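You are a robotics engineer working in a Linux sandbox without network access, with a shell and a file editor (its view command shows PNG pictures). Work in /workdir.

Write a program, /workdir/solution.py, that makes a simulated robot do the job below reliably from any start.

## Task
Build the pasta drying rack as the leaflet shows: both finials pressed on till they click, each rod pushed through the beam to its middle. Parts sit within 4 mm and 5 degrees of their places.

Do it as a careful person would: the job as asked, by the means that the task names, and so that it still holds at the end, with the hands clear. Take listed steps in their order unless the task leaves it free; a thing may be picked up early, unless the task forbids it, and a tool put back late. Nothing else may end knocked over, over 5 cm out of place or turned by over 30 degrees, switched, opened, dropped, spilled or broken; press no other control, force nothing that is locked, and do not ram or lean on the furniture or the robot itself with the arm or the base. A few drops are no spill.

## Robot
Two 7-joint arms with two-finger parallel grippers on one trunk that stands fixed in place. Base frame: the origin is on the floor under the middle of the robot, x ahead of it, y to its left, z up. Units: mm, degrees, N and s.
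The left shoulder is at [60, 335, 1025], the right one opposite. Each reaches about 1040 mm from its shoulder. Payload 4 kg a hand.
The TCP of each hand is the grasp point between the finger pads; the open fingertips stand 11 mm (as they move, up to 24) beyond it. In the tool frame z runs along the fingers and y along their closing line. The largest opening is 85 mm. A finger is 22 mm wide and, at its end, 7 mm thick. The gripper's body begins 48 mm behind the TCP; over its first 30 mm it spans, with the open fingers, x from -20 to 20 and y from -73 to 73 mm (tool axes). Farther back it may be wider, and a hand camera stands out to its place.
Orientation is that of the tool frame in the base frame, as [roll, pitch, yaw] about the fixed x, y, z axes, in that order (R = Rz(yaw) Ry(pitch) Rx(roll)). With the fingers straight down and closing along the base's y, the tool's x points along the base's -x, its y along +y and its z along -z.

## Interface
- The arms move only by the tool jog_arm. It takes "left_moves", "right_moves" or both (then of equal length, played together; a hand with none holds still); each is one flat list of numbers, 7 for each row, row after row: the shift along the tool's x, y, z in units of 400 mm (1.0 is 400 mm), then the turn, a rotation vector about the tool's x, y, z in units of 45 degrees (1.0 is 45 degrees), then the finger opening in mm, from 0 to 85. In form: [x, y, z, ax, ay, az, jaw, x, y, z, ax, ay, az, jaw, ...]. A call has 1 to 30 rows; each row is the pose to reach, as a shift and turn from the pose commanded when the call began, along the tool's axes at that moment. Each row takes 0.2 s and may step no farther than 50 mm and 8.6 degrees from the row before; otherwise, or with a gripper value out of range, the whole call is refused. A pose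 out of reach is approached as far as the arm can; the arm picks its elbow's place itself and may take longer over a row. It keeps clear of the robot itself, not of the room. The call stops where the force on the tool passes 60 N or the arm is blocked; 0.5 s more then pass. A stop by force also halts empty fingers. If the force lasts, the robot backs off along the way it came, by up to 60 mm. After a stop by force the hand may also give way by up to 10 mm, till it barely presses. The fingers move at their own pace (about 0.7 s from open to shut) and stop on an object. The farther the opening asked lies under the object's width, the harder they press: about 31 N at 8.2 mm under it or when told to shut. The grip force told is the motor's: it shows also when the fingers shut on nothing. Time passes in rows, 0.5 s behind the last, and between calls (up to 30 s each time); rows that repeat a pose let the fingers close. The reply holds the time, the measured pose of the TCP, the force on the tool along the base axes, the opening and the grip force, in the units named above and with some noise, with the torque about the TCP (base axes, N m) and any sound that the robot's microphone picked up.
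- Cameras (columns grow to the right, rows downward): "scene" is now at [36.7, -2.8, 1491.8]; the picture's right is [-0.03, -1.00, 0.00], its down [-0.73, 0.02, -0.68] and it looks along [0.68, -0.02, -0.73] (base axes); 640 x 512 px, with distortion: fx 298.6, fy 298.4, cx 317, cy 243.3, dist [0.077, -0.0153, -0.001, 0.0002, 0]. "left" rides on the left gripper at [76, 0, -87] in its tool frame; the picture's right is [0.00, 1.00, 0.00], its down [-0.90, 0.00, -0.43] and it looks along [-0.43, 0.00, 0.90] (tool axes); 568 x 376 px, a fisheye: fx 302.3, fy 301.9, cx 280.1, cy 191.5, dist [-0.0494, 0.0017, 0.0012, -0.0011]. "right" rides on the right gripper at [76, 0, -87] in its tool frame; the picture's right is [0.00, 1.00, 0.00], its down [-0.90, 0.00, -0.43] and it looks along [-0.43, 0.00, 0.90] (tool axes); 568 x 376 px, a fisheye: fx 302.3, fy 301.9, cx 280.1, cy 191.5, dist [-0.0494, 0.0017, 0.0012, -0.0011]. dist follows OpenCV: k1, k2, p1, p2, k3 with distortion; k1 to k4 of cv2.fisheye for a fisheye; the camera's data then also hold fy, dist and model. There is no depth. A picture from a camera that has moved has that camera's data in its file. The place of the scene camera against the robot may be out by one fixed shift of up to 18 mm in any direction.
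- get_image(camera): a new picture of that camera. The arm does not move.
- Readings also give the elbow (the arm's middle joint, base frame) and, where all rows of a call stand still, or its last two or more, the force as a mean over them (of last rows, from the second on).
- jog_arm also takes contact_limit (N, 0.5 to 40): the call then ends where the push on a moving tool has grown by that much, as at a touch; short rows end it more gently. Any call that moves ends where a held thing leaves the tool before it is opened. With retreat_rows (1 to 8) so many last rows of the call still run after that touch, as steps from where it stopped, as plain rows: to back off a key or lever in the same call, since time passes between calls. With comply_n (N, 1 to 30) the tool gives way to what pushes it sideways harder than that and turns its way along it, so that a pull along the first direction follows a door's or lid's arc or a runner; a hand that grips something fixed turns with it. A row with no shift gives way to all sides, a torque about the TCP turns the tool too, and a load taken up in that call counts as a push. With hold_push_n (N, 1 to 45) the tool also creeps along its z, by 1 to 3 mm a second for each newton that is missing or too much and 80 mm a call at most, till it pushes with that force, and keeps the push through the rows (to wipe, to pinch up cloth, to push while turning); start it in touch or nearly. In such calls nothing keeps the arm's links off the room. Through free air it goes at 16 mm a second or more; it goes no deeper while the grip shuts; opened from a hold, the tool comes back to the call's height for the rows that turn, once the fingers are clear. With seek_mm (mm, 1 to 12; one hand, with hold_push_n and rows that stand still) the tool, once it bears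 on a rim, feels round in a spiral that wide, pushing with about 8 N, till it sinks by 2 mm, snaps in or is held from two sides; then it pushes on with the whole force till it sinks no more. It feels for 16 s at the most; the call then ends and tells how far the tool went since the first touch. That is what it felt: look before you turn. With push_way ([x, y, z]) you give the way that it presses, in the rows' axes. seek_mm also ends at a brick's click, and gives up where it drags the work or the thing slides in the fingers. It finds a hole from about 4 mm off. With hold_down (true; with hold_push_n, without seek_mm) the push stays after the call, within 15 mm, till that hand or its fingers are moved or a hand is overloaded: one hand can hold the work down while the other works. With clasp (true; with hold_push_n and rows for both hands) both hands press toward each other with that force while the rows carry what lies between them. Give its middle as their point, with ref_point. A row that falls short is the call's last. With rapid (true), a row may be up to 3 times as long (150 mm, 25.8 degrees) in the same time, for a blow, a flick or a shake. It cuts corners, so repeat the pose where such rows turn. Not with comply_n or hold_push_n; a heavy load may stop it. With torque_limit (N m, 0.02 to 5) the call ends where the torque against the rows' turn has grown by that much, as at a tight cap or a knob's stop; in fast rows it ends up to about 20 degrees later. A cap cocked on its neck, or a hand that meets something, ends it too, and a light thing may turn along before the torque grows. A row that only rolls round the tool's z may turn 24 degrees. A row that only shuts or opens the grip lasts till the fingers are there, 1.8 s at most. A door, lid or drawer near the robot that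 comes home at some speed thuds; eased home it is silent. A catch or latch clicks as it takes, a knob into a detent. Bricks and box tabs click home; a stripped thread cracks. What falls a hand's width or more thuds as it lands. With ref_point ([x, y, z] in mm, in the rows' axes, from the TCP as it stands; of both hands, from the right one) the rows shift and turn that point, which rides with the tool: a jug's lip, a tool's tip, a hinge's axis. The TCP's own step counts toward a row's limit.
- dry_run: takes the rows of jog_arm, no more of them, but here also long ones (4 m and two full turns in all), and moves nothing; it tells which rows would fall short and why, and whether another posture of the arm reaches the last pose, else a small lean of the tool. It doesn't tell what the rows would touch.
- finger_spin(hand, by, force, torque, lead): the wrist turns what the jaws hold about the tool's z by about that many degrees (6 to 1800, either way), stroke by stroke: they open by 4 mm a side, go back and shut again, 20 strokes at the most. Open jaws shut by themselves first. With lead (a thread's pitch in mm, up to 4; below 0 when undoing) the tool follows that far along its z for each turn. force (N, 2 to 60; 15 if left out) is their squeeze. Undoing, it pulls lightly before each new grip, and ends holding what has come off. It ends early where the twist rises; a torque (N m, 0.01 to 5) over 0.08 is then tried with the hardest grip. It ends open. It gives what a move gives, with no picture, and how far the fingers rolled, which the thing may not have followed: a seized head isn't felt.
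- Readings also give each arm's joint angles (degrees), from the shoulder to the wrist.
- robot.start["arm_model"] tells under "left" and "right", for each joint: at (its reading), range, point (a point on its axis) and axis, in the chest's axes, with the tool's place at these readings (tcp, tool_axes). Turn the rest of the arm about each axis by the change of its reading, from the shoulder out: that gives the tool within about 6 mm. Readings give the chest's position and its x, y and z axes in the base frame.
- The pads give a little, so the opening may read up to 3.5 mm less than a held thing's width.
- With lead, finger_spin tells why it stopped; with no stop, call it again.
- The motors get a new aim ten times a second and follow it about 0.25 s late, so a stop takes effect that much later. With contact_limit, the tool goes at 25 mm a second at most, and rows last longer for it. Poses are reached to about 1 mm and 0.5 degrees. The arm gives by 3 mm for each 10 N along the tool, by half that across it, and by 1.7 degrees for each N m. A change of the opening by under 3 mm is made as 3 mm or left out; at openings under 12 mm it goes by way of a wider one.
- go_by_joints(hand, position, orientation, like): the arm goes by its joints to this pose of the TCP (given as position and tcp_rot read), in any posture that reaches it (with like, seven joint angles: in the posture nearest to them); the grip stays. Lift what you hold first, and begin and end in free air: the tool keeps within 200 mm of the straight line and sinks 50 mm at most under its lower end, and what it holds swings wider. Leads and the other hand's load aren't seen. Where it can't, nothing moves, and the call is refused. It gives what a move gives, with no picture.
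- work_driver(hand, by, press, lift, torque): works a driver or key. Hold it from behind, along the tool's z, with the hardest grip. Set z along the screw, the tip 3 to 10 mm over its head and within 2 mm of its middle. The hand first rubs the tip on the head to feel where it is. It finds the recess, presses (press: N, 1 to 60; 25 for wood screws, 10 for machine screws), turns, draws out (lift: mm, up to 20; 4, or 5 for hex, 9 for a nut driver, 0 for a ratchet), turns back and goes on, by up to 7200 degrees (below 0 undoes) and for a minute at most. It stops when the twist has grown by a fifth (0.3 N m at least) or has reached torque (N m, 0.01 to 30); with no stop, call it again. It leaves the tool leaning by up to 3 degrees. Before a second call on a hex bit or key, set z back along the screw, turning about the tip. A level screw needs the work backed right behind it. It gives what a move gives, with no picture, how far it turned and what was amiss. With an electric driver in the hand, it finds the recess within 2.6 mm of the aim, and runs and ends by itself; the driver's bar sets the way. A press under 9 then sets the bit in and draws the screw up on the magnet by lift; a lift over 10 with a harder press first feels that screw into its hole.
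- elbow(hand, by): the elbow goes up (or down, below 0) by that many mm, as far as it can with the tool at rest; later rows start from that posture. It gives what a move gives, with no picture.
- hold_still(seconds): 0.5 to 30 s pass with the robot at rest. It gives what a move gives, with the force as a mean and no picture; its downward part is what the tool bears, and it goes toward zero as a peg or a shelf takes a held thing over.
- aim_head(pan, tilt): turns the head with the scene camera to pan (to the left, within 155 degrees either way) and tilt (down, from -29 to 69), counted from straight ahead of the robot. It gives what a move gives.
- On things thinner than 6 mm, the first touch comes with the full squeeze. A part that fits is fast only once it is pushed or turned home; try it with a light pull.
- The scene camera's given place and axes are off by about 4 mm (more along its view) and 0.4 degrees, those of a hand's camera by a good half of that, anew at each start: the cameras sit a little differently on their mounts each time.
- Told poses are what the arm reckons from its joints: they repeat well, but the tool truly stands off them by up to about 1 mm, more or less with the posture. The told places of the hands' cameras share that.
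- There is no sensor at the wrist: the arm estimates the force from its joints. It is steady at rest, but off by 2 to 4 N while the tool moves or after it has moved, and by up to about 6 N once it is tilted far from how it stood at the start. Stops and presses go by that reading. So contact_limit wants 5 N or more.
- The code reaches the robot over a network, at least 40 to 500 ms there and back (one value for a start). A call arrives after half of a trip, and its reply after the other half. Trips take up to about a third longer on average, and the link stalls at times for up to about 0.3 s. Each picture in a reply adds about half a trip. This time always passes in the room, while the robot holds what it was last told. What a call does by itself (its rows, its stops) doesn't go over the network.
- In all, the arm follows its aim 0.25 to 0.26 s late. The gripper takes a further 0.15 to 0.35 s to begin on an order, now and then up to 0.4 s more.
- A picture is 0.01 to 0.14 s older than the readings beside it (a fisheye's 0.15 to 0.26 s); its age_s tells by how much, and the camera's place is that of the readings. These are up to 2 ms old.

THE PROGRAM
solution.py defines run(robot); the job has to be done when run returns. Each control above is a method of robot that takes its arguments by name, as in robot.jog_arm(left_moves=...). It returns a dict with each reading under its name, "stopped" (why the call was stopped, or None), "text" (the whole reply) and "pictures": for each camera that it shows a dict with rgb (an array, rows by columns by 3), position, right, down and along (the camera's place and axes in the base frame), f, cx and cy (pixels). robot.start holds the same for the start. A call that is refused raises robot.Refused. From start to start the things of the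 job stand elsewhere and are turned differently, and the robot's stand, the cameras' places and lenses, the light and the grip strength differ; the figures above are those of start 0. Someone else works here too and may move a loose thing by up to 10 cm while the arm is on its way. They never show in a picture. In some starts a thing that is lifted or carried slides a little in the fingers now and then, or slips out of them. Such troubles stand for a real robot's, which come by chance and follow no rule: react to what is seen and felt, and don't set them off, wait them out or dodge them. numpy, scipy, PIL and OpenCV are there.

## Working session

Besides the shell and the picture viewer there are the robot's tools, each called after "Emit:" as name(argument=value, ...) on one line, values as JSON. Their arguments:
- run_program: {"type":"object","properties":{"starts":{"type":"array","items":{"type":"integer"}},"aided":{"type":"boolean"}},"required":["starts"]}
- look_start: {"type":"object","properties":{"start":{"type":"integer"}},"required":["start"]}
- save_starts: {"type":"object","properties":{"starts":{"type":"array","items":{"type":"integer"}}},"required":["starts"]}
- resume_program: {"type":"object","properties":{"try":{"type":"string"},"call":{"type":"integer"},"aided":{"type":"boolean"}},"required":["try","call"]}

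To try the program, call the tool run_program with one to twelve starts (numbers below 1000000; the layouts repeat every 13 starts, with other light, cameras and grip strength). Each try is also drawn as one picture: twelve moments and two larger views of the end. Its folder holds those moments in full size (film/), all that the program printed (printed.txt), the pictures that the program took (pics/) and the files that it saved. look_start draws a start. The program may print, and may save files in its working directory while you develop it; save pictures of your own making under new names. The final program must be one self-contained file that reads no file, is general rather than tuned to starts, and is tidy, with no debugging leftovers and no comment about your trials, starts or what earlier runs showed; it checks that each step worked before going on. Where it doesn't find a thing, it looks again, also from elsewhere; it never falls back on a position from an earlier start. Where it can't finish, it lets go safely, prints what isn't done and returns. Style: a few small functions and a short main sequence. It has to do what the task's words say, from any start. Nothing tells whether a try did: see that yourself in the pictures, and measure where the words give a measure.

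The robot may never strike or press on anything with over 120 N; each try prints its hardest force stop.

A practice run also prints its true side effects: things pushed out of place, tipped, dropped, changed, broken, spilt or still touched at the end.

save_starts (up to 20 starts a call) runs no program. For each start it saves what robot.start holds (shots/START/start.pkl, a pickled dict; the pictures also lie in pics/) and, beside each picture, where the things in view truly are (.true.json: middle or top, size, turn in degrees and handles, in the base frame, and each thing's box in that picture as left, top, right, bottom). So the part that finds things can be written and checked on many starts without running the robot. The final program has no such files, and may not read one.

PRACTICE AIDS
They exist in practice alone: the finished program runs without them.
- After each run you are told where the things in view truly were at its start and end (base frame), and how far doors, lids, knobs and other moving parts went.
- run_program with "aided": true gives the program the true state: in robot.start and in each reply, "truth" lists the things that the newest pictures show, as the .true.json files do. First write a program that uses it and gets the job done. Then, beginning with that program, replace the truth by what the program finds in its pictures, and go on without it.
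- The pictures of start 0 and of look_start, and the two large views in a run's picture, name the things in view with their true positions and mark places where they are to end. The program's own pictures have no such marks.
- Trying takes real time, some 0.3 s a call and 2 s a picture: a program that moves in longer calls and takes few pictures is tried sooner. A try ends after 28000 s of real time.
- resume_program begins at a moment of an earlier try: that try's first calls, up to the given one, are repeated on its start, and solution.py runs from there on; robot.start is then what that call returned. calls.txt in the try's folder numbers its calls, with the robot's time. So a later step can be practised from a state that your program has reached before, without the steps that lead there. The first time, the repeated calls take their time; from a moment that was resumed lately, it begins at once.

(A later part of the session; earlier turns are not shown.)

```bash
cd /workdir; ls; ls dev; wc -l dev/*.py | tail -80 | head -0; wc -l dev/core.py dev/parts.py dev/vision.py dev/job.py dev/act.py dev/dbg.py; cat dev/core.py
```

```text
dev
pics
runs
shots
solution.py
start0
act.py
ba.pkl
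cam.py
core.py
dbg.py
e1.py
e10.py
e11.py
e12.py
e13.py
e2.py
e3.py
e4.py
e5.py
e6.py
e7.py
e8.py
e9.py
exp.py
h.py
inj.py
job.py
kin.py
lay.py
lg.sh
lib0.py
mk.sh
mont.py
mount0.pkl
o1.txt
o2.txt
old
parts.py
pk.py
st1.py
st2.py
st3.py
st4.py
st5.py
st6.py
sv.py
t1.py
t10.py
t11.py
t12.py
t13.py
t14.py
t15.py
t16.py
t17.py
t18.py
t19.py
t2.py
t20.py
t21.py
t22.py
t23.py
t24.py
t25.py
t26.py
t27.py
t28.py
t29.py
t3.py
t30.py
t31.py
t32.py
t33.py
t34.py
t35.py
t36.py
t4.py
t40.py
t41.py
t42.py
t43.py
t44.py
t45.py
t46.py
t5.py
t50.py
t51.py
t52.py
t53.py
t54.py
t55.py
t56.py
t57.py
t58.py
t59.py
t6.py
t60.py
t61.py
t62.py
t7.py
t8.py
t9.py
vision.py
  274 dev/core.py
  106 dev/parts.py
  279 dev/vision.py
  271 dev/job.py
  416 dev/act.py
   98 dev/dbg.py
 1444 total
from contextlib import suppress
from copy import copy
from functools import lru_cache, partial
from itertools import islice
from types import SimpleNamespace

import cv2
import numpy as np
from scipy import ndimage, signal
from scipy.spatial import ConvexHull
from scipy.spatial.transform import Rotation

X, Y, Z = np.eye(3)
RNG = np.random.default_rng(0)
TABLE_Z = 740.0


class Trouble(Exception):
    """A step did not come off."""


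# ---------------------------------------------------------------- poses (4 x 4 matrices, mm and degrees)

def unit(v):
    return np.asarray(v, float) / np.linalg.norm(v, axis=-1, keepdims=True)


def heading(angle):
    return np.array([np.cos(np.radians(angle)), np.sin(np.radians(angle)), 0])


def pose(at=(0, 0, 0), turn=(0, 0, 0)):
    T = np.eye(4)
    T[:3, :3], T[:3, 3] = Rotation.from_rotvec(turn, degrees=True).as_matrix(), at
    return T


def frame(at, z, x):
    T, y = pose(at), unit(np.cross(z, x))
    T[:3, :3] = np.column_stack([np.cross(y, unit(z)), y, unit(z)])
    return T


def inv(T):
    return np.linalg.inv(T)


def apply(T, points):
    return np.asarray(points, float) @ T[:3, :3].T + T[:3, 3]


def turn_of(T):
    return Rotation.from_matrix(T[:3, :3]).as_rotvec(degrees=True)


def apart(A, B):
    """The distance and the angle between two poses."""
    return np.linalg.norm(A[:3, 3] - B[:3, 3]), np.linalg.norm(turn_of(inv(A) @ B))


def box(T, size):
    return inv(T), np.asarray(size, float) / 2


def stick(a, b, width):
    return box(frame((a + b) / 2, b - a, (1, 2, 3)), (width, width, np.linalg.norm(b - a)))


def distance(points, boxes):
    """Distance of each point from each box."""
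    T, half = map(np.array, zip(*boxes))
    local = (points @ T[:, :3, :3].reshape(-1, 3).T).reshape(*points.shape[:-1], -1, 3) + T[:, :3, 3]
    out = np.abs(local) - half
    return np.linalg.norm(np.maximum(out, 0), axis=-1) + np.minimum(out.max(-1), 0)


# ---------------------------------------------------------------- an arm: its model, planning and moves

LINK_STEPS = np.linspace(0, 1, 7)[1:]
WRIST_BALLS = np.array([(0, 0, -255, 52), (0, 0, -205, 48), (0, 0, -160, 46), (0, 0, -118, 46), (70, 24, -152, 28),
                        (70, -24, -152, 28), (-45, 0, -100, 24), (81, 0, -98, 23)], float)
FINGER_BALLS = np.array([(0, s * y, z, r) for s in (1, -1) for y, z, r in ((42, -65, 36), (48, -28, 30), (25, 5, 30))])
USUAL_ANGLES = np.transpose([(-90, 90), (0, 80), (-110, 110), (30, 130), (-170, 170), (-100, 100), (-170, 170)])


def effort(a, b):
    """How far apart postures are, the joints near the shoulder counting most."""
    return np.linalg.norm(np.subtract(a, b) * (3, 3, 2, 2, 1, 1, 0.5), axis=-1)


class Arm:
    """One arm.  part: what it holds, at the pose `held` in the tool frame.  stand: its posture while the other works.
    exits: the poses by which it can back out of where it is, last first."""

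    def __init__(self, robot, side):
        self.robot, self.side, self.part, self.jaw, self.exits = robot, side, None, 85.0, []
        self.clicked = self.popped = self.brushed = False
        model, chest = robot.start["arm_model"][side], np.array(robot.start["chest position"])
        self.zero, self.range = np.array(model["at"]), np.array(model["range"])
        self.points, self.axes = chest + model["point"], unit(model["axis"])
        self.tool = frame(chest + model["tcp"], model["tool_axes"][2], model["tool_axes"][0])
        self.read(robot.start)

    def read(self, reply, aim=None):
        """Take in a reply.  The next rows count from self.aim: the pose aimed at, eased toward the one that came of it."""
        at, rot, self.force, self.width, self.q = (
            np.array(reply[f"{self.side}_{key}"], float) for key in ("position", "tcp_rot", "force", "width", "joint angles"))
        self.pose, self.reply = pose(at, Rotation.from_euler("xyz", rot, degrees=True).as_rotvec(degrees=True)), reply
        self.aim = self.pose if aim is None or reply["stopped"] else aim
        miss = inv(self.aim) @ self.pose
        if np.linalg.norm(miss[:3, 3]) < 3:
            self.aim = self.aim @ pose(miss[:3, 3] / 4, turn_of(miss) / 4)
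        heard = str(reply.get("heard"))
        self.clicked = (self.clicked or "snap" in heard) and "pop" not in heard
        self.popped = self.popped or "pop" in heard
        self.brushed = self.brushed or "on something" in reply["text"]
        if self.part:
            self.part.pose = self.pose @ self.held
            if self.width < min(self.part.kind.size) - 6:
                self.part = None
                raise Trouble(f"the {self.side} hand has lost its part")

    def forward(self, q):
        """Tool place and axes, and the joints' places and axes, for rows of joint angles."""
        R, shift, points, axes = np.tile(np.eye(3), (len(q), 1, 1)), np.zeros((len(q), 3)), [], []
        for point, axis, angle in zip(self.points, self.axes, np.radians(q - self.zero).T):
            points.append(R @ point + shift)
            axes.append(R @ axis)
            R = R @ Rotation.from_rotvec(np.outer(angle, axis)).as_matrix()
            shift = points[-1] - R @ point
        return R @ self.tool[:3, 3] + shift, R @ self.tool[:3, :3], np.stack(points, 1), np.stack(axes, 1)

    def solve(self, T, q, steps):
        """Damped least squares from each row of q toward the tool pose T; gives the angles and what is left."""
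        for _ in range(steps):
            at, R, points, axes = self.forward(q)
            miss = np.hstack([T[:3, 3] - at, 300 * Rotation.from_matrix(T[:3, :3] @ R.transpose(0, 2, 1)).as_rotvec()])
            J = np.concatenate([np.cross(axes, at[:, None] - points), 300 * axes], 2)
            step = np.degrees(J @ np.linalg.solve(J.transpose(0, 2, 1) @ J + 300 * np.eye(6), miss[..., None]))[..., 0]
            q = np.clip(q + step / np.maximum(1, np.abs(step).max(1, keepdims=True) / 30), *self.range.T)
        return q, np.linalg.norm(miss, axis=1)

    def balls(self, q, hand=True):
        """Balls that hold the arm, with or without its fingers and load, for rows of joint angles."""
        at, R, points, _ = self.forward(q)
        local = np.vstack([WRIST_BALLS, FINGER_BALLS]) if hand else WRIST_BALLS
        if hand and self.part:
            size = np.array(self.part.kind.size)
            line = np.outer(np.linspace(-0.5, 0.5, 12), size - size.min())
            local = np.vstack([local, np.column_stack([apply(self.held, line), np.full(12, 0.7 * size.min())])])
        links = [points[:, a, None] + LINK_STEPS[:, None] * (points[:, b] - points[:, a])[:, None] for a, b in ((1, 3), (3, 5))]
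        centres = np.concatenate(links + [at[:, None] + local[:, :3] @ R.transpose(0, 2, 1)], 1)
        return centres, np.concatenate([np.full(6, 65), np.full(6, 58), local[:, 3]])

    def room(self, q, boxes, other, hand=True):
        """Free room in mm from the arm to each box and to the other arm in a posture, for rows of joint angles."""
        centres, radii = self.balls(q, hand)
        (others,), other_radii = self.other.balls(other[None], hand)
        between = (np.linalg.norm(centres[:, :, None] - others, axis=-1) - other_radii).min(-1) - 10
        return (np.dstack([distance(centres, boxes), between]) - radii[:, None]).min(1)

    def posture(self, poses, boxes, onward=None):
        """Cost and joint angles of the best posture at poses[0] from which straight moves reach the other poses.

        The way to it should be short and free; if a load is then to be carried to an onward posture, that way instead."""
        if not all(250 < np.linalg.norm(apply(T, -310 * Z) - self.points[1]) < 735 for T in poses):
            return np.inf, None
        near, haste = self.q if onward is None else onward, 0.06 if onward is None and not self.part else 0.15
        first, miss = self.solve(poses[0], np.vstack([near, RNG.uniform(*USUAL_ANGLES, (70, 7))]), 22)
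        first = q = first[miss < 1]
        if not len(q):
            return np.inf, None
        room, slack = self.room(q, boxes, self.other.stand).min(1), np.full(len(q), 30.0)
        for T in poses:
            q, miss = self.solve(T, q, 6)
            room = np.minimum(room, self.room(q, boxes, self.other.stand, hand=False).min(1) + 5)
            slack = np.minimum(slack, np.minimum(q - self.range[:, 0], self.range[:, 1] - q).min(1) - 99 * (miss > 1))
        cost = haste * np.abs(first - near).sum(1) + 0.1 * (30 - slack) ** 2 + 0.02 * np.maximum(45 - room, 0) ** 2
        cost += 0.03 * np.maximum(1250 - self.forward(q)[2][:, 3, 2], 0)
        between = self.room(np.linspace(near, first, 6).reshape(-1, 7), boxes, self.other.stand).min(1).reshape(6, -1)
        cost += (between[0].clip(max=10) - between.min(0)).clip(0, 60)
        cost[(slack < 10) | (room < 12)] = np.inf
        return cost.min(), first[cost.argmin()]

    def route(self, goal, boxes):
        """Postures from here to goal, joined by free straight ways in joint space (two random trees, then short cuts).
        Where an end is in a tight place, the room has to grow with the distance from it."""
        ends = np.array([self.q, goal])
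        tight = self.room(ends, boxes, self.other.q).clip(max=10) - 4

        def advance(a, b):
            q = np.linspace(a, b, int(effort(a, b) / 5) + 2)
            need = (tight + growth * np.linalg.norm(q[:, None] - ends, axis=-1, keepdims=True)).min(1).clip(max=30)
            free = (self.room(q, boxes, self.other.q) >= need).all(1)
            return b if free.all() else q[int(0.8 * free.argmin())]

        trees, target = ([[ends[0]]], [[ends[1]]]), ends[1]
        for attempt in range(1500):
            growth = 0.3 if attempt < 300 else 100 / attempt
            for tree in trees[::(-1) ** attempt]:
                way = tree[effort(np.array([way[-1] for way in tree]), target).argmin()]
                aim, target = target, advance(way[-1], target)
                tree.append(way + [target])
            if target is aim:
                break
            target = ends[0] + RNG.uniform() * (ends[1] - ends[0]) + RNG.normal(0, min(12 + attempt / 10, 45), 7)
            target = target.clip(self.range[:, 0] + 10, self.range[:, 1] - 10)
            target[3] = max(target[3], 30)
        else:
            raise Trouble(f"the {self.side} arm finds no free way")
        way = trees[0][-1] + trees[1][-1][-2::-1]
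        for attempt in range(120):
            i, k = np.sort(RNG.choice(len(way) - 1, 2))
            a, b = (way[n] + share * (way[n + 1] - way[n]) for n, share in zip((i, k), RNG.uniform(-0.5, 1.5, 2).clip(0, 1)))
            short = way[:i + 1] + [a, b] + way[k + 1:]
            short = np.array([way[0]] + [q for before, q in zip(short, short[1:]) if effort(before, q) > 0.01])
            if i < k and (effort(short[1:], short[:-1]) + 15).sum() < (effort(way[1:], way[:-1]) + 15).sum() and advance(a, b) is b:
                way = list(short)
        return way

    def travel(self, goal, boxes):
        """Go through free air to these joint angles."""
        for attempt in range(6):
            way = self.route(goal, boxes)
            try:
                for a, b in zip(way, way[1:]):
                    pieces = int(np.abs((b - a) / (50, 50, 60, 60, 90, 70, 180)).max()) + 1 + attempt
                    for q in np.linspace(a, b, pieces + 1)[1:]:
                        self.swing(q)
                return
            except self.robot.Refused:
                continue
        raise Trouble(f"the {self.side} arm finds no way")

    def swing(self, q):
        (at,), (R,), _, _ = self.forward(q[None])
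        rot = Rotation.from_matrix(R).as_euler("xyz", degrees=True)
        self.read(self.robot.go_by_joints(hand=self.side, position=at.tolist(), orientation=rot.tolist(), like=q.tolist()))
        if self.reply["stopped"]:
            raise Trouble(self.reply["stopped"])

    def move(self, T=None, jaw=None, step=30.0, rest=0, **options):
        """Straight move to T; true if it was not stopped."""
        T = self.aim if T is None else T
        way = inv(self.aim) @ T
        row = np.concatenate([way[:3, 3] / 400, turn_of(way) / 45])
        count = int(max(np.linalg.norm(row[:3]) * 400 / step, np.linalg.norm(row[3:]) * 45 / 7)) + 1
        self.jaw = self.jaw if jaw is None else float(jaw)
        shares = np.concatenate([np.linspace(0, 1, min(count, 30 - rest) + 1)[1:], np.ones(rest)])
        rows = [float(v) for share in shares for v in (*row * share, self.jaw)]
        self.read(self.robot.jog_arm(**{self.side + "_moves": rows}, **options), T)
        return not self.reply["stopped"]

    def go(self, T, **options):
        """A straight move that has to arrive."""
        if not self.move(T, **options) or apart(T, self.pose)[0] > 4:
            raise Trouble(f"the {self.side} hand was held up: {self.reply['stopped']}")

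    def grasp(self, part, T):
        """Shut the fingers on a part for which T is the tool's pose."""
        opening = self.jaw
        self.move(jaw=0)
        if abs(self.width - min(part.kind.size)) > 4.5:
            self.release(opening)
            raise Trouble(f"the fingers missed the {part.kind.name}")
        self.part, self.held = part, inv(T) @ part.pose

    def release(self, opening):
        self.part = None
        self.move(jaw=opening)

    def back_out(self):
        while self.exits:
            self.move(self.exits.pop(), step=15)
```

```bash
cd /workdir; cat dev/parts.py; cat dev/job.py
```

```text
# ---------------------------------------------------------------- shapes: convex solids, in each part's own frame

class Solid:
    """A convex body: its faces, and marks along its edges with the two faces that meet there."""

    def __init__(self, corners, hides=True):
        hull, marks = ConvexHull(corners), []
        self.corners, self.hides, self.faces = hull.points, hides, np.unique(hull.equations.round(5), axis=0)
        for i, k in np.ndindex(hull.neighbors.shape):
            one, two = hull.equations[[i, hull.neighbors[i, k]], :3]
            if i < hull.neighbors[i, k] and one @ two < 0.9999:
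                a, b = hull.points[np.delete(hull.simplices[i], k)]
                count = int(np.linalg.norm(b - a) / 4) + 1
                marks += [(a + (b - a) * (n + 0.5) / count, (b - a) / count, one, two) for n in range(count)]
        self.marks = np.array(marks)

    def covers(self, eye, points):
        """Which of the points this body hides from the eye."""
        start = self.faces[:, :3] @ eye + self.faces[:, 3] + 0.3
        change = (points - eye) @ self.faces[:, :3].T
        share = -start / np.where(change == 0, 1e-9, change)
        return np.where(change < 0, share, 0).max(1) < np.where(change >= 0, share, 1).min(1).clip(max=1)


def block(at, size, hides=True):
    return Solid(np.add(at, (np.array(list(np.ndindex(2, 2, 2))) - 0.5) * size), hides)


def lathe(at, axis, profile, hides=True):
    """A turned body from pairs of (place along the axis, diameter)."""
    rings = [d / 2 * heading(angle) + h * Z for h, d in profile for angle in range(0, 360, 15)]
    return Solid(apply(frame(at, axis, Y), rings), hides)


@lru_cache
def fingers(opening):
    tip = 11 + 13 * np.sqrt(1 - min(opening / 86, 1) ** 2)
    return [block((0, side * (opening / 2 + np.mean(y)), tip + np.mean(z)), (2 * x, np.ptp(y), np.ptp(z))) for side in (1, -1)
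            for x, y, z in ((11, (0, 7), (-40, 0)), (9, (7, 13), (-40, -6)), (16, (3, 24), (-62, -40)), (19, (14, 48), (-70, -44)))
            ] + [block((0, 0, -60), (42, 80, 28))]


PAD = ((11.9, 43.65, -25), (11.9, 43.65, 6.5), (7.4, 43.45, 12.8), (-7.6, 42.75, 11.2), (-10.6, 42.65, 8.2), (-10.6, 42.65, -26.5))
FINGERTIP = np.array([(11.3, 18.5), (7.4, 24), (-7.4, 24), (-11.3, 18.5)])
OPEN_PADS = SimpleNamespace(solids=[Solid([(x, side * (y + t), z) for x, y, z in PAD for t in (0, 0.02)]) for side in (1, -1)])


# ---------------------------------------------------------------- the parts of the rack
#
# lying: the pose in which it lies on the table, its length along x.  lead: the axis along which the hand leans.
# flips, turns: the turns that leave it the same, for taking it up and for seating it.  spins: other ways the hand may face.
# grips: (place along lead, lean of the hand, cost).  way, gap: how and from how far it goes into its seat.

def variant(kind, **changes):
    return SimpleNamespace(**vars(kind) | changes)


SPAN, HOLES = 150.0, 33.0 * np.arange(3.5, -4, -1)
BASE = SimpleNamespace(
    name="base", size=(110, 350, 27), lying=pose((0, 0, 13.5), -90 * Z),
    solids=[block((0, 0, 1.2), (109.6, 350, 24.6))] + [block((0, y, 13.5), (19, 19, 0.02), False) for y in (SPAN, -SPAN)])
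UPRIGHT = SimpleNamespace(
    name="upright", size=(28, 28, 215), lying=frame((0, 0, 14), -X, -Z), lead=-Z, way=-Z, gap=29, off=60,
    solids=[block((0, 0, -11.5), (27.9, 27.9, 150)), block((0, 0, -97), (18, 18, 21)),
            lathe((0, 0, 63.5), Z, ((0, 12), (41.5, 12), (44, 8)))],
    flips=[0 * Z], spins=[180], turns=[angle * Z for angle in (0, 90, -90)],
    grips=[(-15, 45, 0), (-15, 32, 15), (-20, 55, 15), (-35, 15, 50)])
BEAM = SimpleNamespace(
    name="beam", size=(28, 350, 30), lying=pose((0, 0, 15), 90 * Z), lead=-Y, way=-Z, gap=54, off=110,
    solids=[block((0, 0, 0), (28, 350, 30))] + [lathe((0, y, 0), X, ((-14, 12.6), (14, 12.6)), False) for y in HOLES]
    + [lathe((0, y, 0), Z, ((-15, 13), (15, 13)), False) for y in (SPAN, -SPAN)],
    flips=[0 * Z, 180 * Z], spins=[], turns=[0 * Z, 180 * Z], grips=[(-10, 45, 0), (-10, 30, 15), (-10, 10, 30)])
FINIAL = SimpleNamespace(
    name="finial", size=(28, 28, 28), lying=pose((0, 0, 14)), lead=X, way=-Z, gap=22, off=60,
    solids=[lathe((0, 0, 0), Z, ((-14, 27.6), (3.5, 27.8), (9.3, 24.6), (12.3, 15), (13.5, 2))),
            lathe((0, 0, -14), Z, ((0, 12.6), (0.02, 12.6)), False)],
    flips=[angle * Z for angle in range(0, 360, 20)], spins=[], turns=[angle * Z for angle in range(-80, 81, 20)],
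    grips=[(0, 35, 0), (0, 48, 15), (0, 20, 20)])
ROD = SimpleNamespace(
    name="rod", size=(200, 12, 12), lying=pose((0, 0, 16)), lead=X, way=X, gap=124, off=60,
    solids=[lathe((0, 0, 0), X, ((-99.6, 9.5), (-98.1, 12), (98.1, 12), (99.6, 9.5)))],
    flips=[0 * Z, 180 * Z], spins=[], turns=[angle * X for angle in (0, 15, -15, 30, -30)],
    grips=[(-72, 54, 0), (-72, 47, 15), (54, 45, 60), (55, 25, 60), (57, 8, 70)])

# How else a part may lie once it has fallen; and what may be mistaken for it, with the move that takes it there.
TIPPED_BEAM = variant(BEAM, lying=pose((0, 0, 14), 90 * Z) @ pose(turn=90 * Y), flips=[0 * X, 180 * X], spins=[180])
TIPPED_FINIAL = variant(FINIAL, lying=UPRIGHT.lying, lead=-Z, flips=[0 * Z], spins=[90, 180, 270],
                        grips=[(-10, 45, 0), (-10, 56, 15), (-12, 32, 15), (-6, 15, 40), (-3, 0, 60)])
UPTURNED_FINIAL = variant(FINIAL, lying=pose((0, 0, 13.5), 180 * X), grips=[])
BARE_ROD = variant(ROD, lying=pose(6 * Z))
LOOK_ALIKES = {"base": [], "upright": [(UPRIGHT, pose(23 * X, 180 * Z))], "beam": [(TIPPED_BEAM, pose())], "rod": [(BARE_ROD, pose())],
               "finial": [(UPTURNED_FINIAL, pose())] + [(TIPPED_FINIAL, pose(turn=yaw * Z)) for yaw in range(0, 360, 15)]}

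# The leaflet's steps in order, each with its seat in the base's frame (x away from the robot, y along the base).
STEPS = ([(UPRIGHT, pose((0, y, 100))) for y in (SPAN, -SPAN)] + [(BEAM, pose((0, 0, 178.5)))]
         + [(FINIAL, pose((0, y, 207.5))) for y in (SPAN, -SPAN)] + [(ROD, pose((0, y, 178.5))) for y in HOLES])


class Part:
    """A part and its pose.  lie: its kind, or the variant for how it lies.  seat: its pose in the rack, once it is built in.
    fast: false while it has yet to be pressed till it clicks."""

    def __init__(self, kind, at, seat=None):
        self.kind, self.lie, self.pose, self.seat, self.fast = kind, kind, at, seat, True


# ---------------------------------------------------------------- the workplace

# In the table's frame: the ends of the near branches of the tree and of the post beside the robot; the places to look from.
POLES = (((-403, 65, 1369), (-225, 188, 1274)), ((-361, 98, 1443), (-262, 124, 1482)), ((-262, 124, 1482), (-160, 180, 1466)),
         ((-361, 98, 1443), (-238, 150, 1622)), ((-361, 98, 1443), (-507, -15, 1179)), ((-299, -8, 965), (-132, 120, 935)),
         ((-299, -8, 965), (-82, 15, 1030)), ((-955, -75, 0), (-955, -75, 2000)))
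SURVEY = (((230, 910), (230, 590), (230, 270)), ((110, 750), (110, 430), (380, 430), (380, 750)), ((230, 1100), (230, 100)))
TABLE_FACE = 15.0  # what the table's front face adds to its top as the head sees it, though not from above


def furniture(table, berth):
    """Boxes to keep out of: the table, the wall, the leaflets, other people's things, the poles and the robot's head."""
    zones = ((pose((357, 1300, 640)), (715, 2600, 200)), (pose((800, 1000, 1300)), (300, 3000, 1200)),
             (pose((405, 1450, 740), 20 * Y) @ pose((150, 0, 140)), (300, 2300, 300)), (pose((357, 1900, 800)), (715, 1400, 140)))
    return ([box(table @ T, size) for T, size in zones] + [stick(*apply(table, ends), 2 * berth) for ends in POLES]
            + [box(pose((-30, 0, 1200)), (140, 140, 900)), box(pose((0, 0, 1530)), (260, 260, 200))])


def cheapest(options, price, usual=25):
    """Of (cost so far, ...) options, the one for which that cost and price(...) come to the least; with its plan."""
    best = np.inf, None
    for cost, *option in sorted(options, key=lambda option: option[0]):
        if cost + usual < best[0]:
            more, plan = price(*option)
            best = min(best, (cost + more, plan), key=lambda pair: pair[0])
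    return best


class Cell:
    """The robot and what it knows of the table: the loose parts, and the built ones from the base on."""

    def __init__(self, robot):
        self.robot, self.loose, self.built, self.setbacks = robot, [], [], 0
        self.arms = left, right = Arm(robot, "left"), Arm(robot, "right")
        left.other, right.other, left.stand, right.stand = right, left, left.q, right.q
        for arm in self.arms:
            self.calibrate(arm, robot.start["pictures"][arm.side])
        self.arrange(self.locate_table(), 25)

    def arrange(self, table, berth):
        """Note the table's place and how wide to keep of the poles; and choose for the arms to rest wider still."""
        self.table, self.fixed = table, furniture(table, berth + 20)
        for arm in self.arms:
            arm.home = arm.stand = self.resting_posture(arm)
            arm.brushed = False
        self.berth, self.fixed = berth, furniture(table, berth)

    def locate_table(self):
        views, (pan, tilt) = [View(self.robot.start["pictures"]["scene"])], self.robot.start["head pan, tilt"]
        for turn in (-25, 25, -50):
            self.robot.aim_head(pan=pan + turn, tilt=45)
            self.robot.hold_still(seconds=0.5)
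            views.append(View(self.robot.get_image(camera="scene")["pictures"]["scene"]))
            table = find_table(views)
            if table is not None:
                return table
        raise Trouble("the table is not in sight")

    def calibrate(self, arm, picture):
        """Find the pose of the hand's camera in the tool frame, from the open finger pads in its picture."""
        view = View(picture)
        move, share = view.fit([Part(OPEN_PADS, arm.pose)], (3, 3, 3, 0.1, 0.1, 0.1), arm.pose)
        arm.camera = inv(move @ arm.pose if share > 0.6 else arm.pose) @ view.pose

    def boxes(self, *but):
        return self.fixed + [box(part.pose, part.kind.size) for part in self.loose + self.built if part not in but]

    def opening(self, T, kind, *but):
        """The opening that leaves the fingers at T most room between a part and its neighbours; and a cost if that is little."""
        def room(play):
            marks = np.concatenate([solid.marks[::2, 0] for solid in fingers(min(kind.size) + 2 * play)])
            return min(play, distance(apply(T, marks), self.boxes(*but)[len(self.fixed):]).min()) + 0.1 * play

        most, play = max((room(play), play) for play in (3, 4, 6, 8))
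        return min(kind.size) + 2 * play, np.inf if most < 1.8 else 8 * max(4.4 - most, 0)

    def reach(self, arm, poses, onward=None):
        cost, q = arm.posture(poses, self.boxes(), onward)
        return cost, SimpleNamespace(arm=arm, q=q, poses=poses)

    def travel(self, arm, q):
        """Bring an arm to a posture, once the other one is out of its way."""
        boxes = self.boxes() + [box(self.table @ pose((357, 1300, 740)), (715, 2600, 70))]
        if np.abs(arm.other.q - arm.other.stand).max() > 15:
            arm.other.travel(arm.other.stand, boxes)
        arm.travel(q, boxes)

    def resting_posture(self, arm):
        """A posture near the arm's own, with the hand on its own side and away from the work."""
        work, options = apply(self.table, (300, 590, 1030)), []
        for shift in grid(range(-300, 201, 100), range(-300, 301, 100), 0).reshape(-1, 3):
            at = arm.pose[:3, 3] * (1, 1, 0) + shift + 1030 * Z
            cost = 0.3 * max(540 - np.linalg.norm(at - work), 0) + 0.15 * max(380 - at[1] * np.sign(arm.points[1, 1]), 0)
            options.append((cost + 0.1 * np.linalg.norm(shift), arm, [frame(at, -Z, arm.pose[:3, 0])]))
        plan = cheapest(options, self.reach)[1]
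        return plan.q if plan else arm.q

    def look(self, arm):
        arm.read(self.robot.hold_still(seconds=0.5), arm.aim)
        hands = [Part(SimpleNamespace(solids=fingers(round(float(a.width)))), a.pose) for a in self.arms]
        held = [a.part for a in self.arms if a.part]
        picture = self.robot.get_image(camera=arm.side)["pictures"][arm.side]
        return View(picture, arm.pose @ arm.camera, hands + held + self.loose + self.built)

    def face(self, spot, arms, yaw=0, lean=0):
        """Bring a hand's camera to bear on a spot, from about this way; gives the arm, if any gets there."""
        options = [(abs(turn) / 3 + abs(tilt - lean) + 0.05 * np.linalg.norm(spot[:3, 3] - arm.points[1]), arm,
                    [spot @ pose(turn=(yaw + turn) * Z) @ pose(turn=-tilt * Y) @ frame((-70, 0, 310), -Z, -X)])
                   for arm in arms for turn in (0, 20, -20, 40, -40, 60, -60) for tilt in (0, 15, 30, 45)]
        plan = cheapest(options, self.reach)[1]
        if plan:
            self.travel(plan.arm, plan.q)
            if not plan.arm.part and plan.arm.jaw < 85:
                plan.arm.move(jaw=85)
            return plan.arm

    def place_rack(self, T):
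        """Note that the base is at T; the built parts go with it."""
        self.rack = T
        for part in self.built:
            part.pose = T @ part.seat

    def gather(self, views, finder):
        """Add to the loose parts those that a finder sees in these views; true if none is missing then."""
        known = self.loose + self.built + [arm.part for arm in self.arms if arm.part]
        for kind in (BEAM, UPRIGHT, FINIAL, ROD):
            count = sum(step[0] is kind for step in STEPS) - sum(part.kind is kind for part in known)
            self.loose += islice(finder(views, self.table, kind, self.loose + self.built), count)
        return len(self.loose + self.built) + sum(bool(arm.part) for arm in self.arms) > len(STEPS)

    def survey(self):
        """Look over the table, from more places if need be, until the base and every loose part are found."""
        views = []
        for spots in SURVEY:
            self.loose = []
            for spot in spots:
                arm = self.face(self.table @ pose((*spot, TABLE_Z + 30)), self.arms)
                views += [self.look(arm)] if arm else []
            table = None if self.built else find_table(views)
            if table is not None and apart(table, self.table)[0] < 60:
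                self.arrange(table @ pose(-TABLE_FACE * X), self.berth)
            for base in islice(search(views, self.table, BASE, []), 1):
                self.built = self.built or [Part(BASE, base.pose, np.eye(4))]
                self.place_rack(base.pose @ pose(turn=180 * Z * (base.pose[:3, 0] @ self.table[:3, 0] < 0)))
            if self.gather(views, search):
                return
        if not self.built:
            raise Trouble("the base is not in sight")
        self.gather(views, search_fallen)


# ---------------------------------------------------------------- choosing part, hand and grip

ROD_STARTED = 95.0
ROLLS = (0, 12, -12, 24, -24)


def taking(at, kind, grip):
    """Tool poses for a grip on a part that lies at this pose: arriving, hovering, gripping and lifted."""
    (place, lean, spin), up = grip, at[:3, :3] @ kind.lying[2, :3]
    lead = apply(pose(turn=spin * up), at[:3, :3] @ kind.lead)
    T = frame(at[:3, 3] + place * lead + 13.5 * up, -up, lead) @ pose(turn=lean * Y)
    lowest = apply(T, [(x, side * (min(kind.size) / 2 + 11), z) for x, z in FINGERTIP for side in (1, -1)])[:, 2].min()
    floor = max(at[2, 3] + place * lead[2] - kind.lying[2, 3], TABLE_Z)
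    T = pose(max(floor + 1.3 - lowest, 0) * up) @ T
    return [pose(50 * up) @ T @ pose(-50 * Z), pose(38 * up) @ T, T, pose(90 * Z) @ T]


def short_of_home(kind, held):
    """How far before its seat a grip has to leave a part: a rod held by its front can only be started."""
    return ROD_STARTED if kind is ROD and inv(held)[0, 3] > 0 else 0


def seating(kind, held, seat):
    """Tool poses for seating a held part: standing off, before the seat, home, and drawn back."""
    before, home = (seat @ pose(-short * kind.way) @ inv(held) for short in (kind.gap, short_of_home(kind, held)))
    return [before @ pose(-kind.off * Z), before, home, home @ pose(-110 * Z)]


def plan_seating(cell, arm, kind, held, seat):
    def price(turn):
        poses = seating(kind, held, cell.rack @ seat @ pose(turn=turn))
        cost, plan = cell.reach(arm, poses)
        plan.seat = seat @ pose(turn=turn)
        return cost + (cost < np.inf and cell.opening(poses[2], kind)[1]), plan

    return cheapest([(np.linalg.norm(turn) % 180 / 4, turn) for turn in kind.turns], price)


def laid(part):
    """How a part is to lie when it is put down."""
    return BARE_ROD if part.kind is ROD else TIPPED_FINIAL if part.lie is UPTURNED_FINIAL else part.lie


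def plan_laying(cell, arm, part, held):
    """The best free place before the rack to lay a held part, such that it is easy to take up for its seat."""
    line, options = np.outer(np.linspace(-0.5, 0.5, 15), X) * max(part.kind.size) + 10 * Z, []
    tool = min((pose(turn=turn * X) @ pose(-laid(part).lying[:3, 3]) @ laid(part).lying @ inv(held) for turn in (0, 180)), key=lambda T: T[2, 2])
    for x, y, yaw in RNG.uniform((50, 350, -95), (280, 850, 95), (600, 3)):
        ground = pose((x, y, TABLE_Z), yaw * Z)
        room = distance(apply(cell.table @ ground, line), cell.boxes(part)[1:]).min(initial=apply(ground, line)[:, 0].min())
        T = cell.table @ ground @ pose(laid(part).lying[:3, 3]) @ tool
        if room > 28 and T[2, 2] < -0.3:
            options.append((2 * max(70 - room, 0) + abs(yaw) / 3 + 150 * max(-T[:3, 2] @ cell.table[:3, 0], 0), arm, [pose(90 * Z) @ T, T]))
    return cheapest(sorted(options, key=lambda option: option[0])[:20], cell.reach)


def grips_for(part, seat):
    """Cost, flip, roll and grip of each way to take up a part for a seat, or with no seat, to lay it elsewhere."""
    lie, rolls = part.lie, ROLLS if part.kind is ROD or seat is None else [0]
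    plain = {(int(share * (max(lie.size) - 28) - lean / 4), lean, 60 * abs(share) + abs(lean))
             for share in (0, 0.25, -0.25)[:1 if part.kind is FINIAL else 3] for lean in (0, -20, 25, 45)}
    return [(cost + 2 * abs(roll), pose(turn=flip), pose(turn=roll * lie.lead), (place, lean, spin))
            for place, lean, cost in (plain if seat is None else lie.grips) for flip in lie.flips for roll in rolls
            for spin in [0] + lie.spins * (seat is None or part.kind is BEAM)]


def plan_taking(cell, kind, seat):
    """The best way to take up a part of a kind.  What has fallen or lies in the rack's way goes first, else the leftmost;
    after setbacks the choice is varied."""
    onward, options = {}, []

    def price(arm, part, at, roll, grip):
        poses = taking(at @ roll, part.lie, grip)
        held, cramp = inv(poses[2]) @ at @ roll, cell.opening(poses[2], kind, part)[1]
        key = arm, id(part.lie), grip
        if cramp < np.inf and key not in onward:
            onward[key] = plan_carrying(cell, arm, part, held, seat)
        if cramp == np.inf or not onward[key][1]:
            return np.inf, None
        cost, plan = cell.reach(arm, poses, onward[key][1].q)
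        plan.part, plan.at, plan.roll, plan.grip = part, at, roll, grip
        return cramp + cost + onward[key][0], plan

    for part in (part for part in cell.loose if part.kind is kind):
        y = apply(inv(cell.rack), part.pose[:3, 3])[1]
        rank = -0.2 * y - 200 * (kind is ROD and abs(y) < 210) - 200 * (abs(part.pose[2, 3] - TABLE_Z - kind.lying[2, 3]) > 5)
        options += [(rank + cost + RNG.uniform(0, 30 * cell.setbacks), arm, part, part.pose @ flip, roll, grip)
                    for arm in cell.arms for cost, flip, roll, grip in grips_for(part, seat)]
    return cheapest(options, price, 65)[1]


def cross_grip(giver):
    """The pose, in the beam's frame, of the hand that takes it from the giver: across it, on its top and bottom."""
    side = np.sign(giver.points[1, 1])
    return frame((-4 * side, -45, 0), side * X, Y)


def plan_offer(cell, giver, held):
    """The best way to hold the beam out between the hands, rolled so that both come at it from above."""
    roll = pose(turn=45 * Y * np.sign(giver.points[1, 1]))

    def price(at):
        cost, plan = cell.reach(giver, [at @ inv(held), at @ inv(held) @ pose(-90 * Z)])
        return cost + cell.reach(giver.other, [at @ cross_grip(giver) @ pose(-back * Z) for back in (120, 0)])[0], plan

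    return cheapest([(abs(y) / 5 + abs(yaw - 90), pose((x, y, z), yaw * Z) @ roll)
                     for x in (560, 640) for y in (0, 80, -80) for z in (950, 1050) for yaw in (90, 110, 70)], price, 60)


def plan_carrying(cell, arm, part, held, seat):
    """What it costs to seat a part so held, and the plan for where it goes first; the beam may change hands on the way."""
    if seat is None:
        return plan_laying(cell, arm, part, held)
    cost, plan = plan_seating(cell, arm, part.kind, held, seat)
    if part.lie is BEAM and not plan:
        cost, plan = plan_offer(cell, arm, held)
        cost += 150 + plan_seating(cell, arm.other, BEAM, inv(cross_grip(arm)), seat)[0]
    return cost, plan
```

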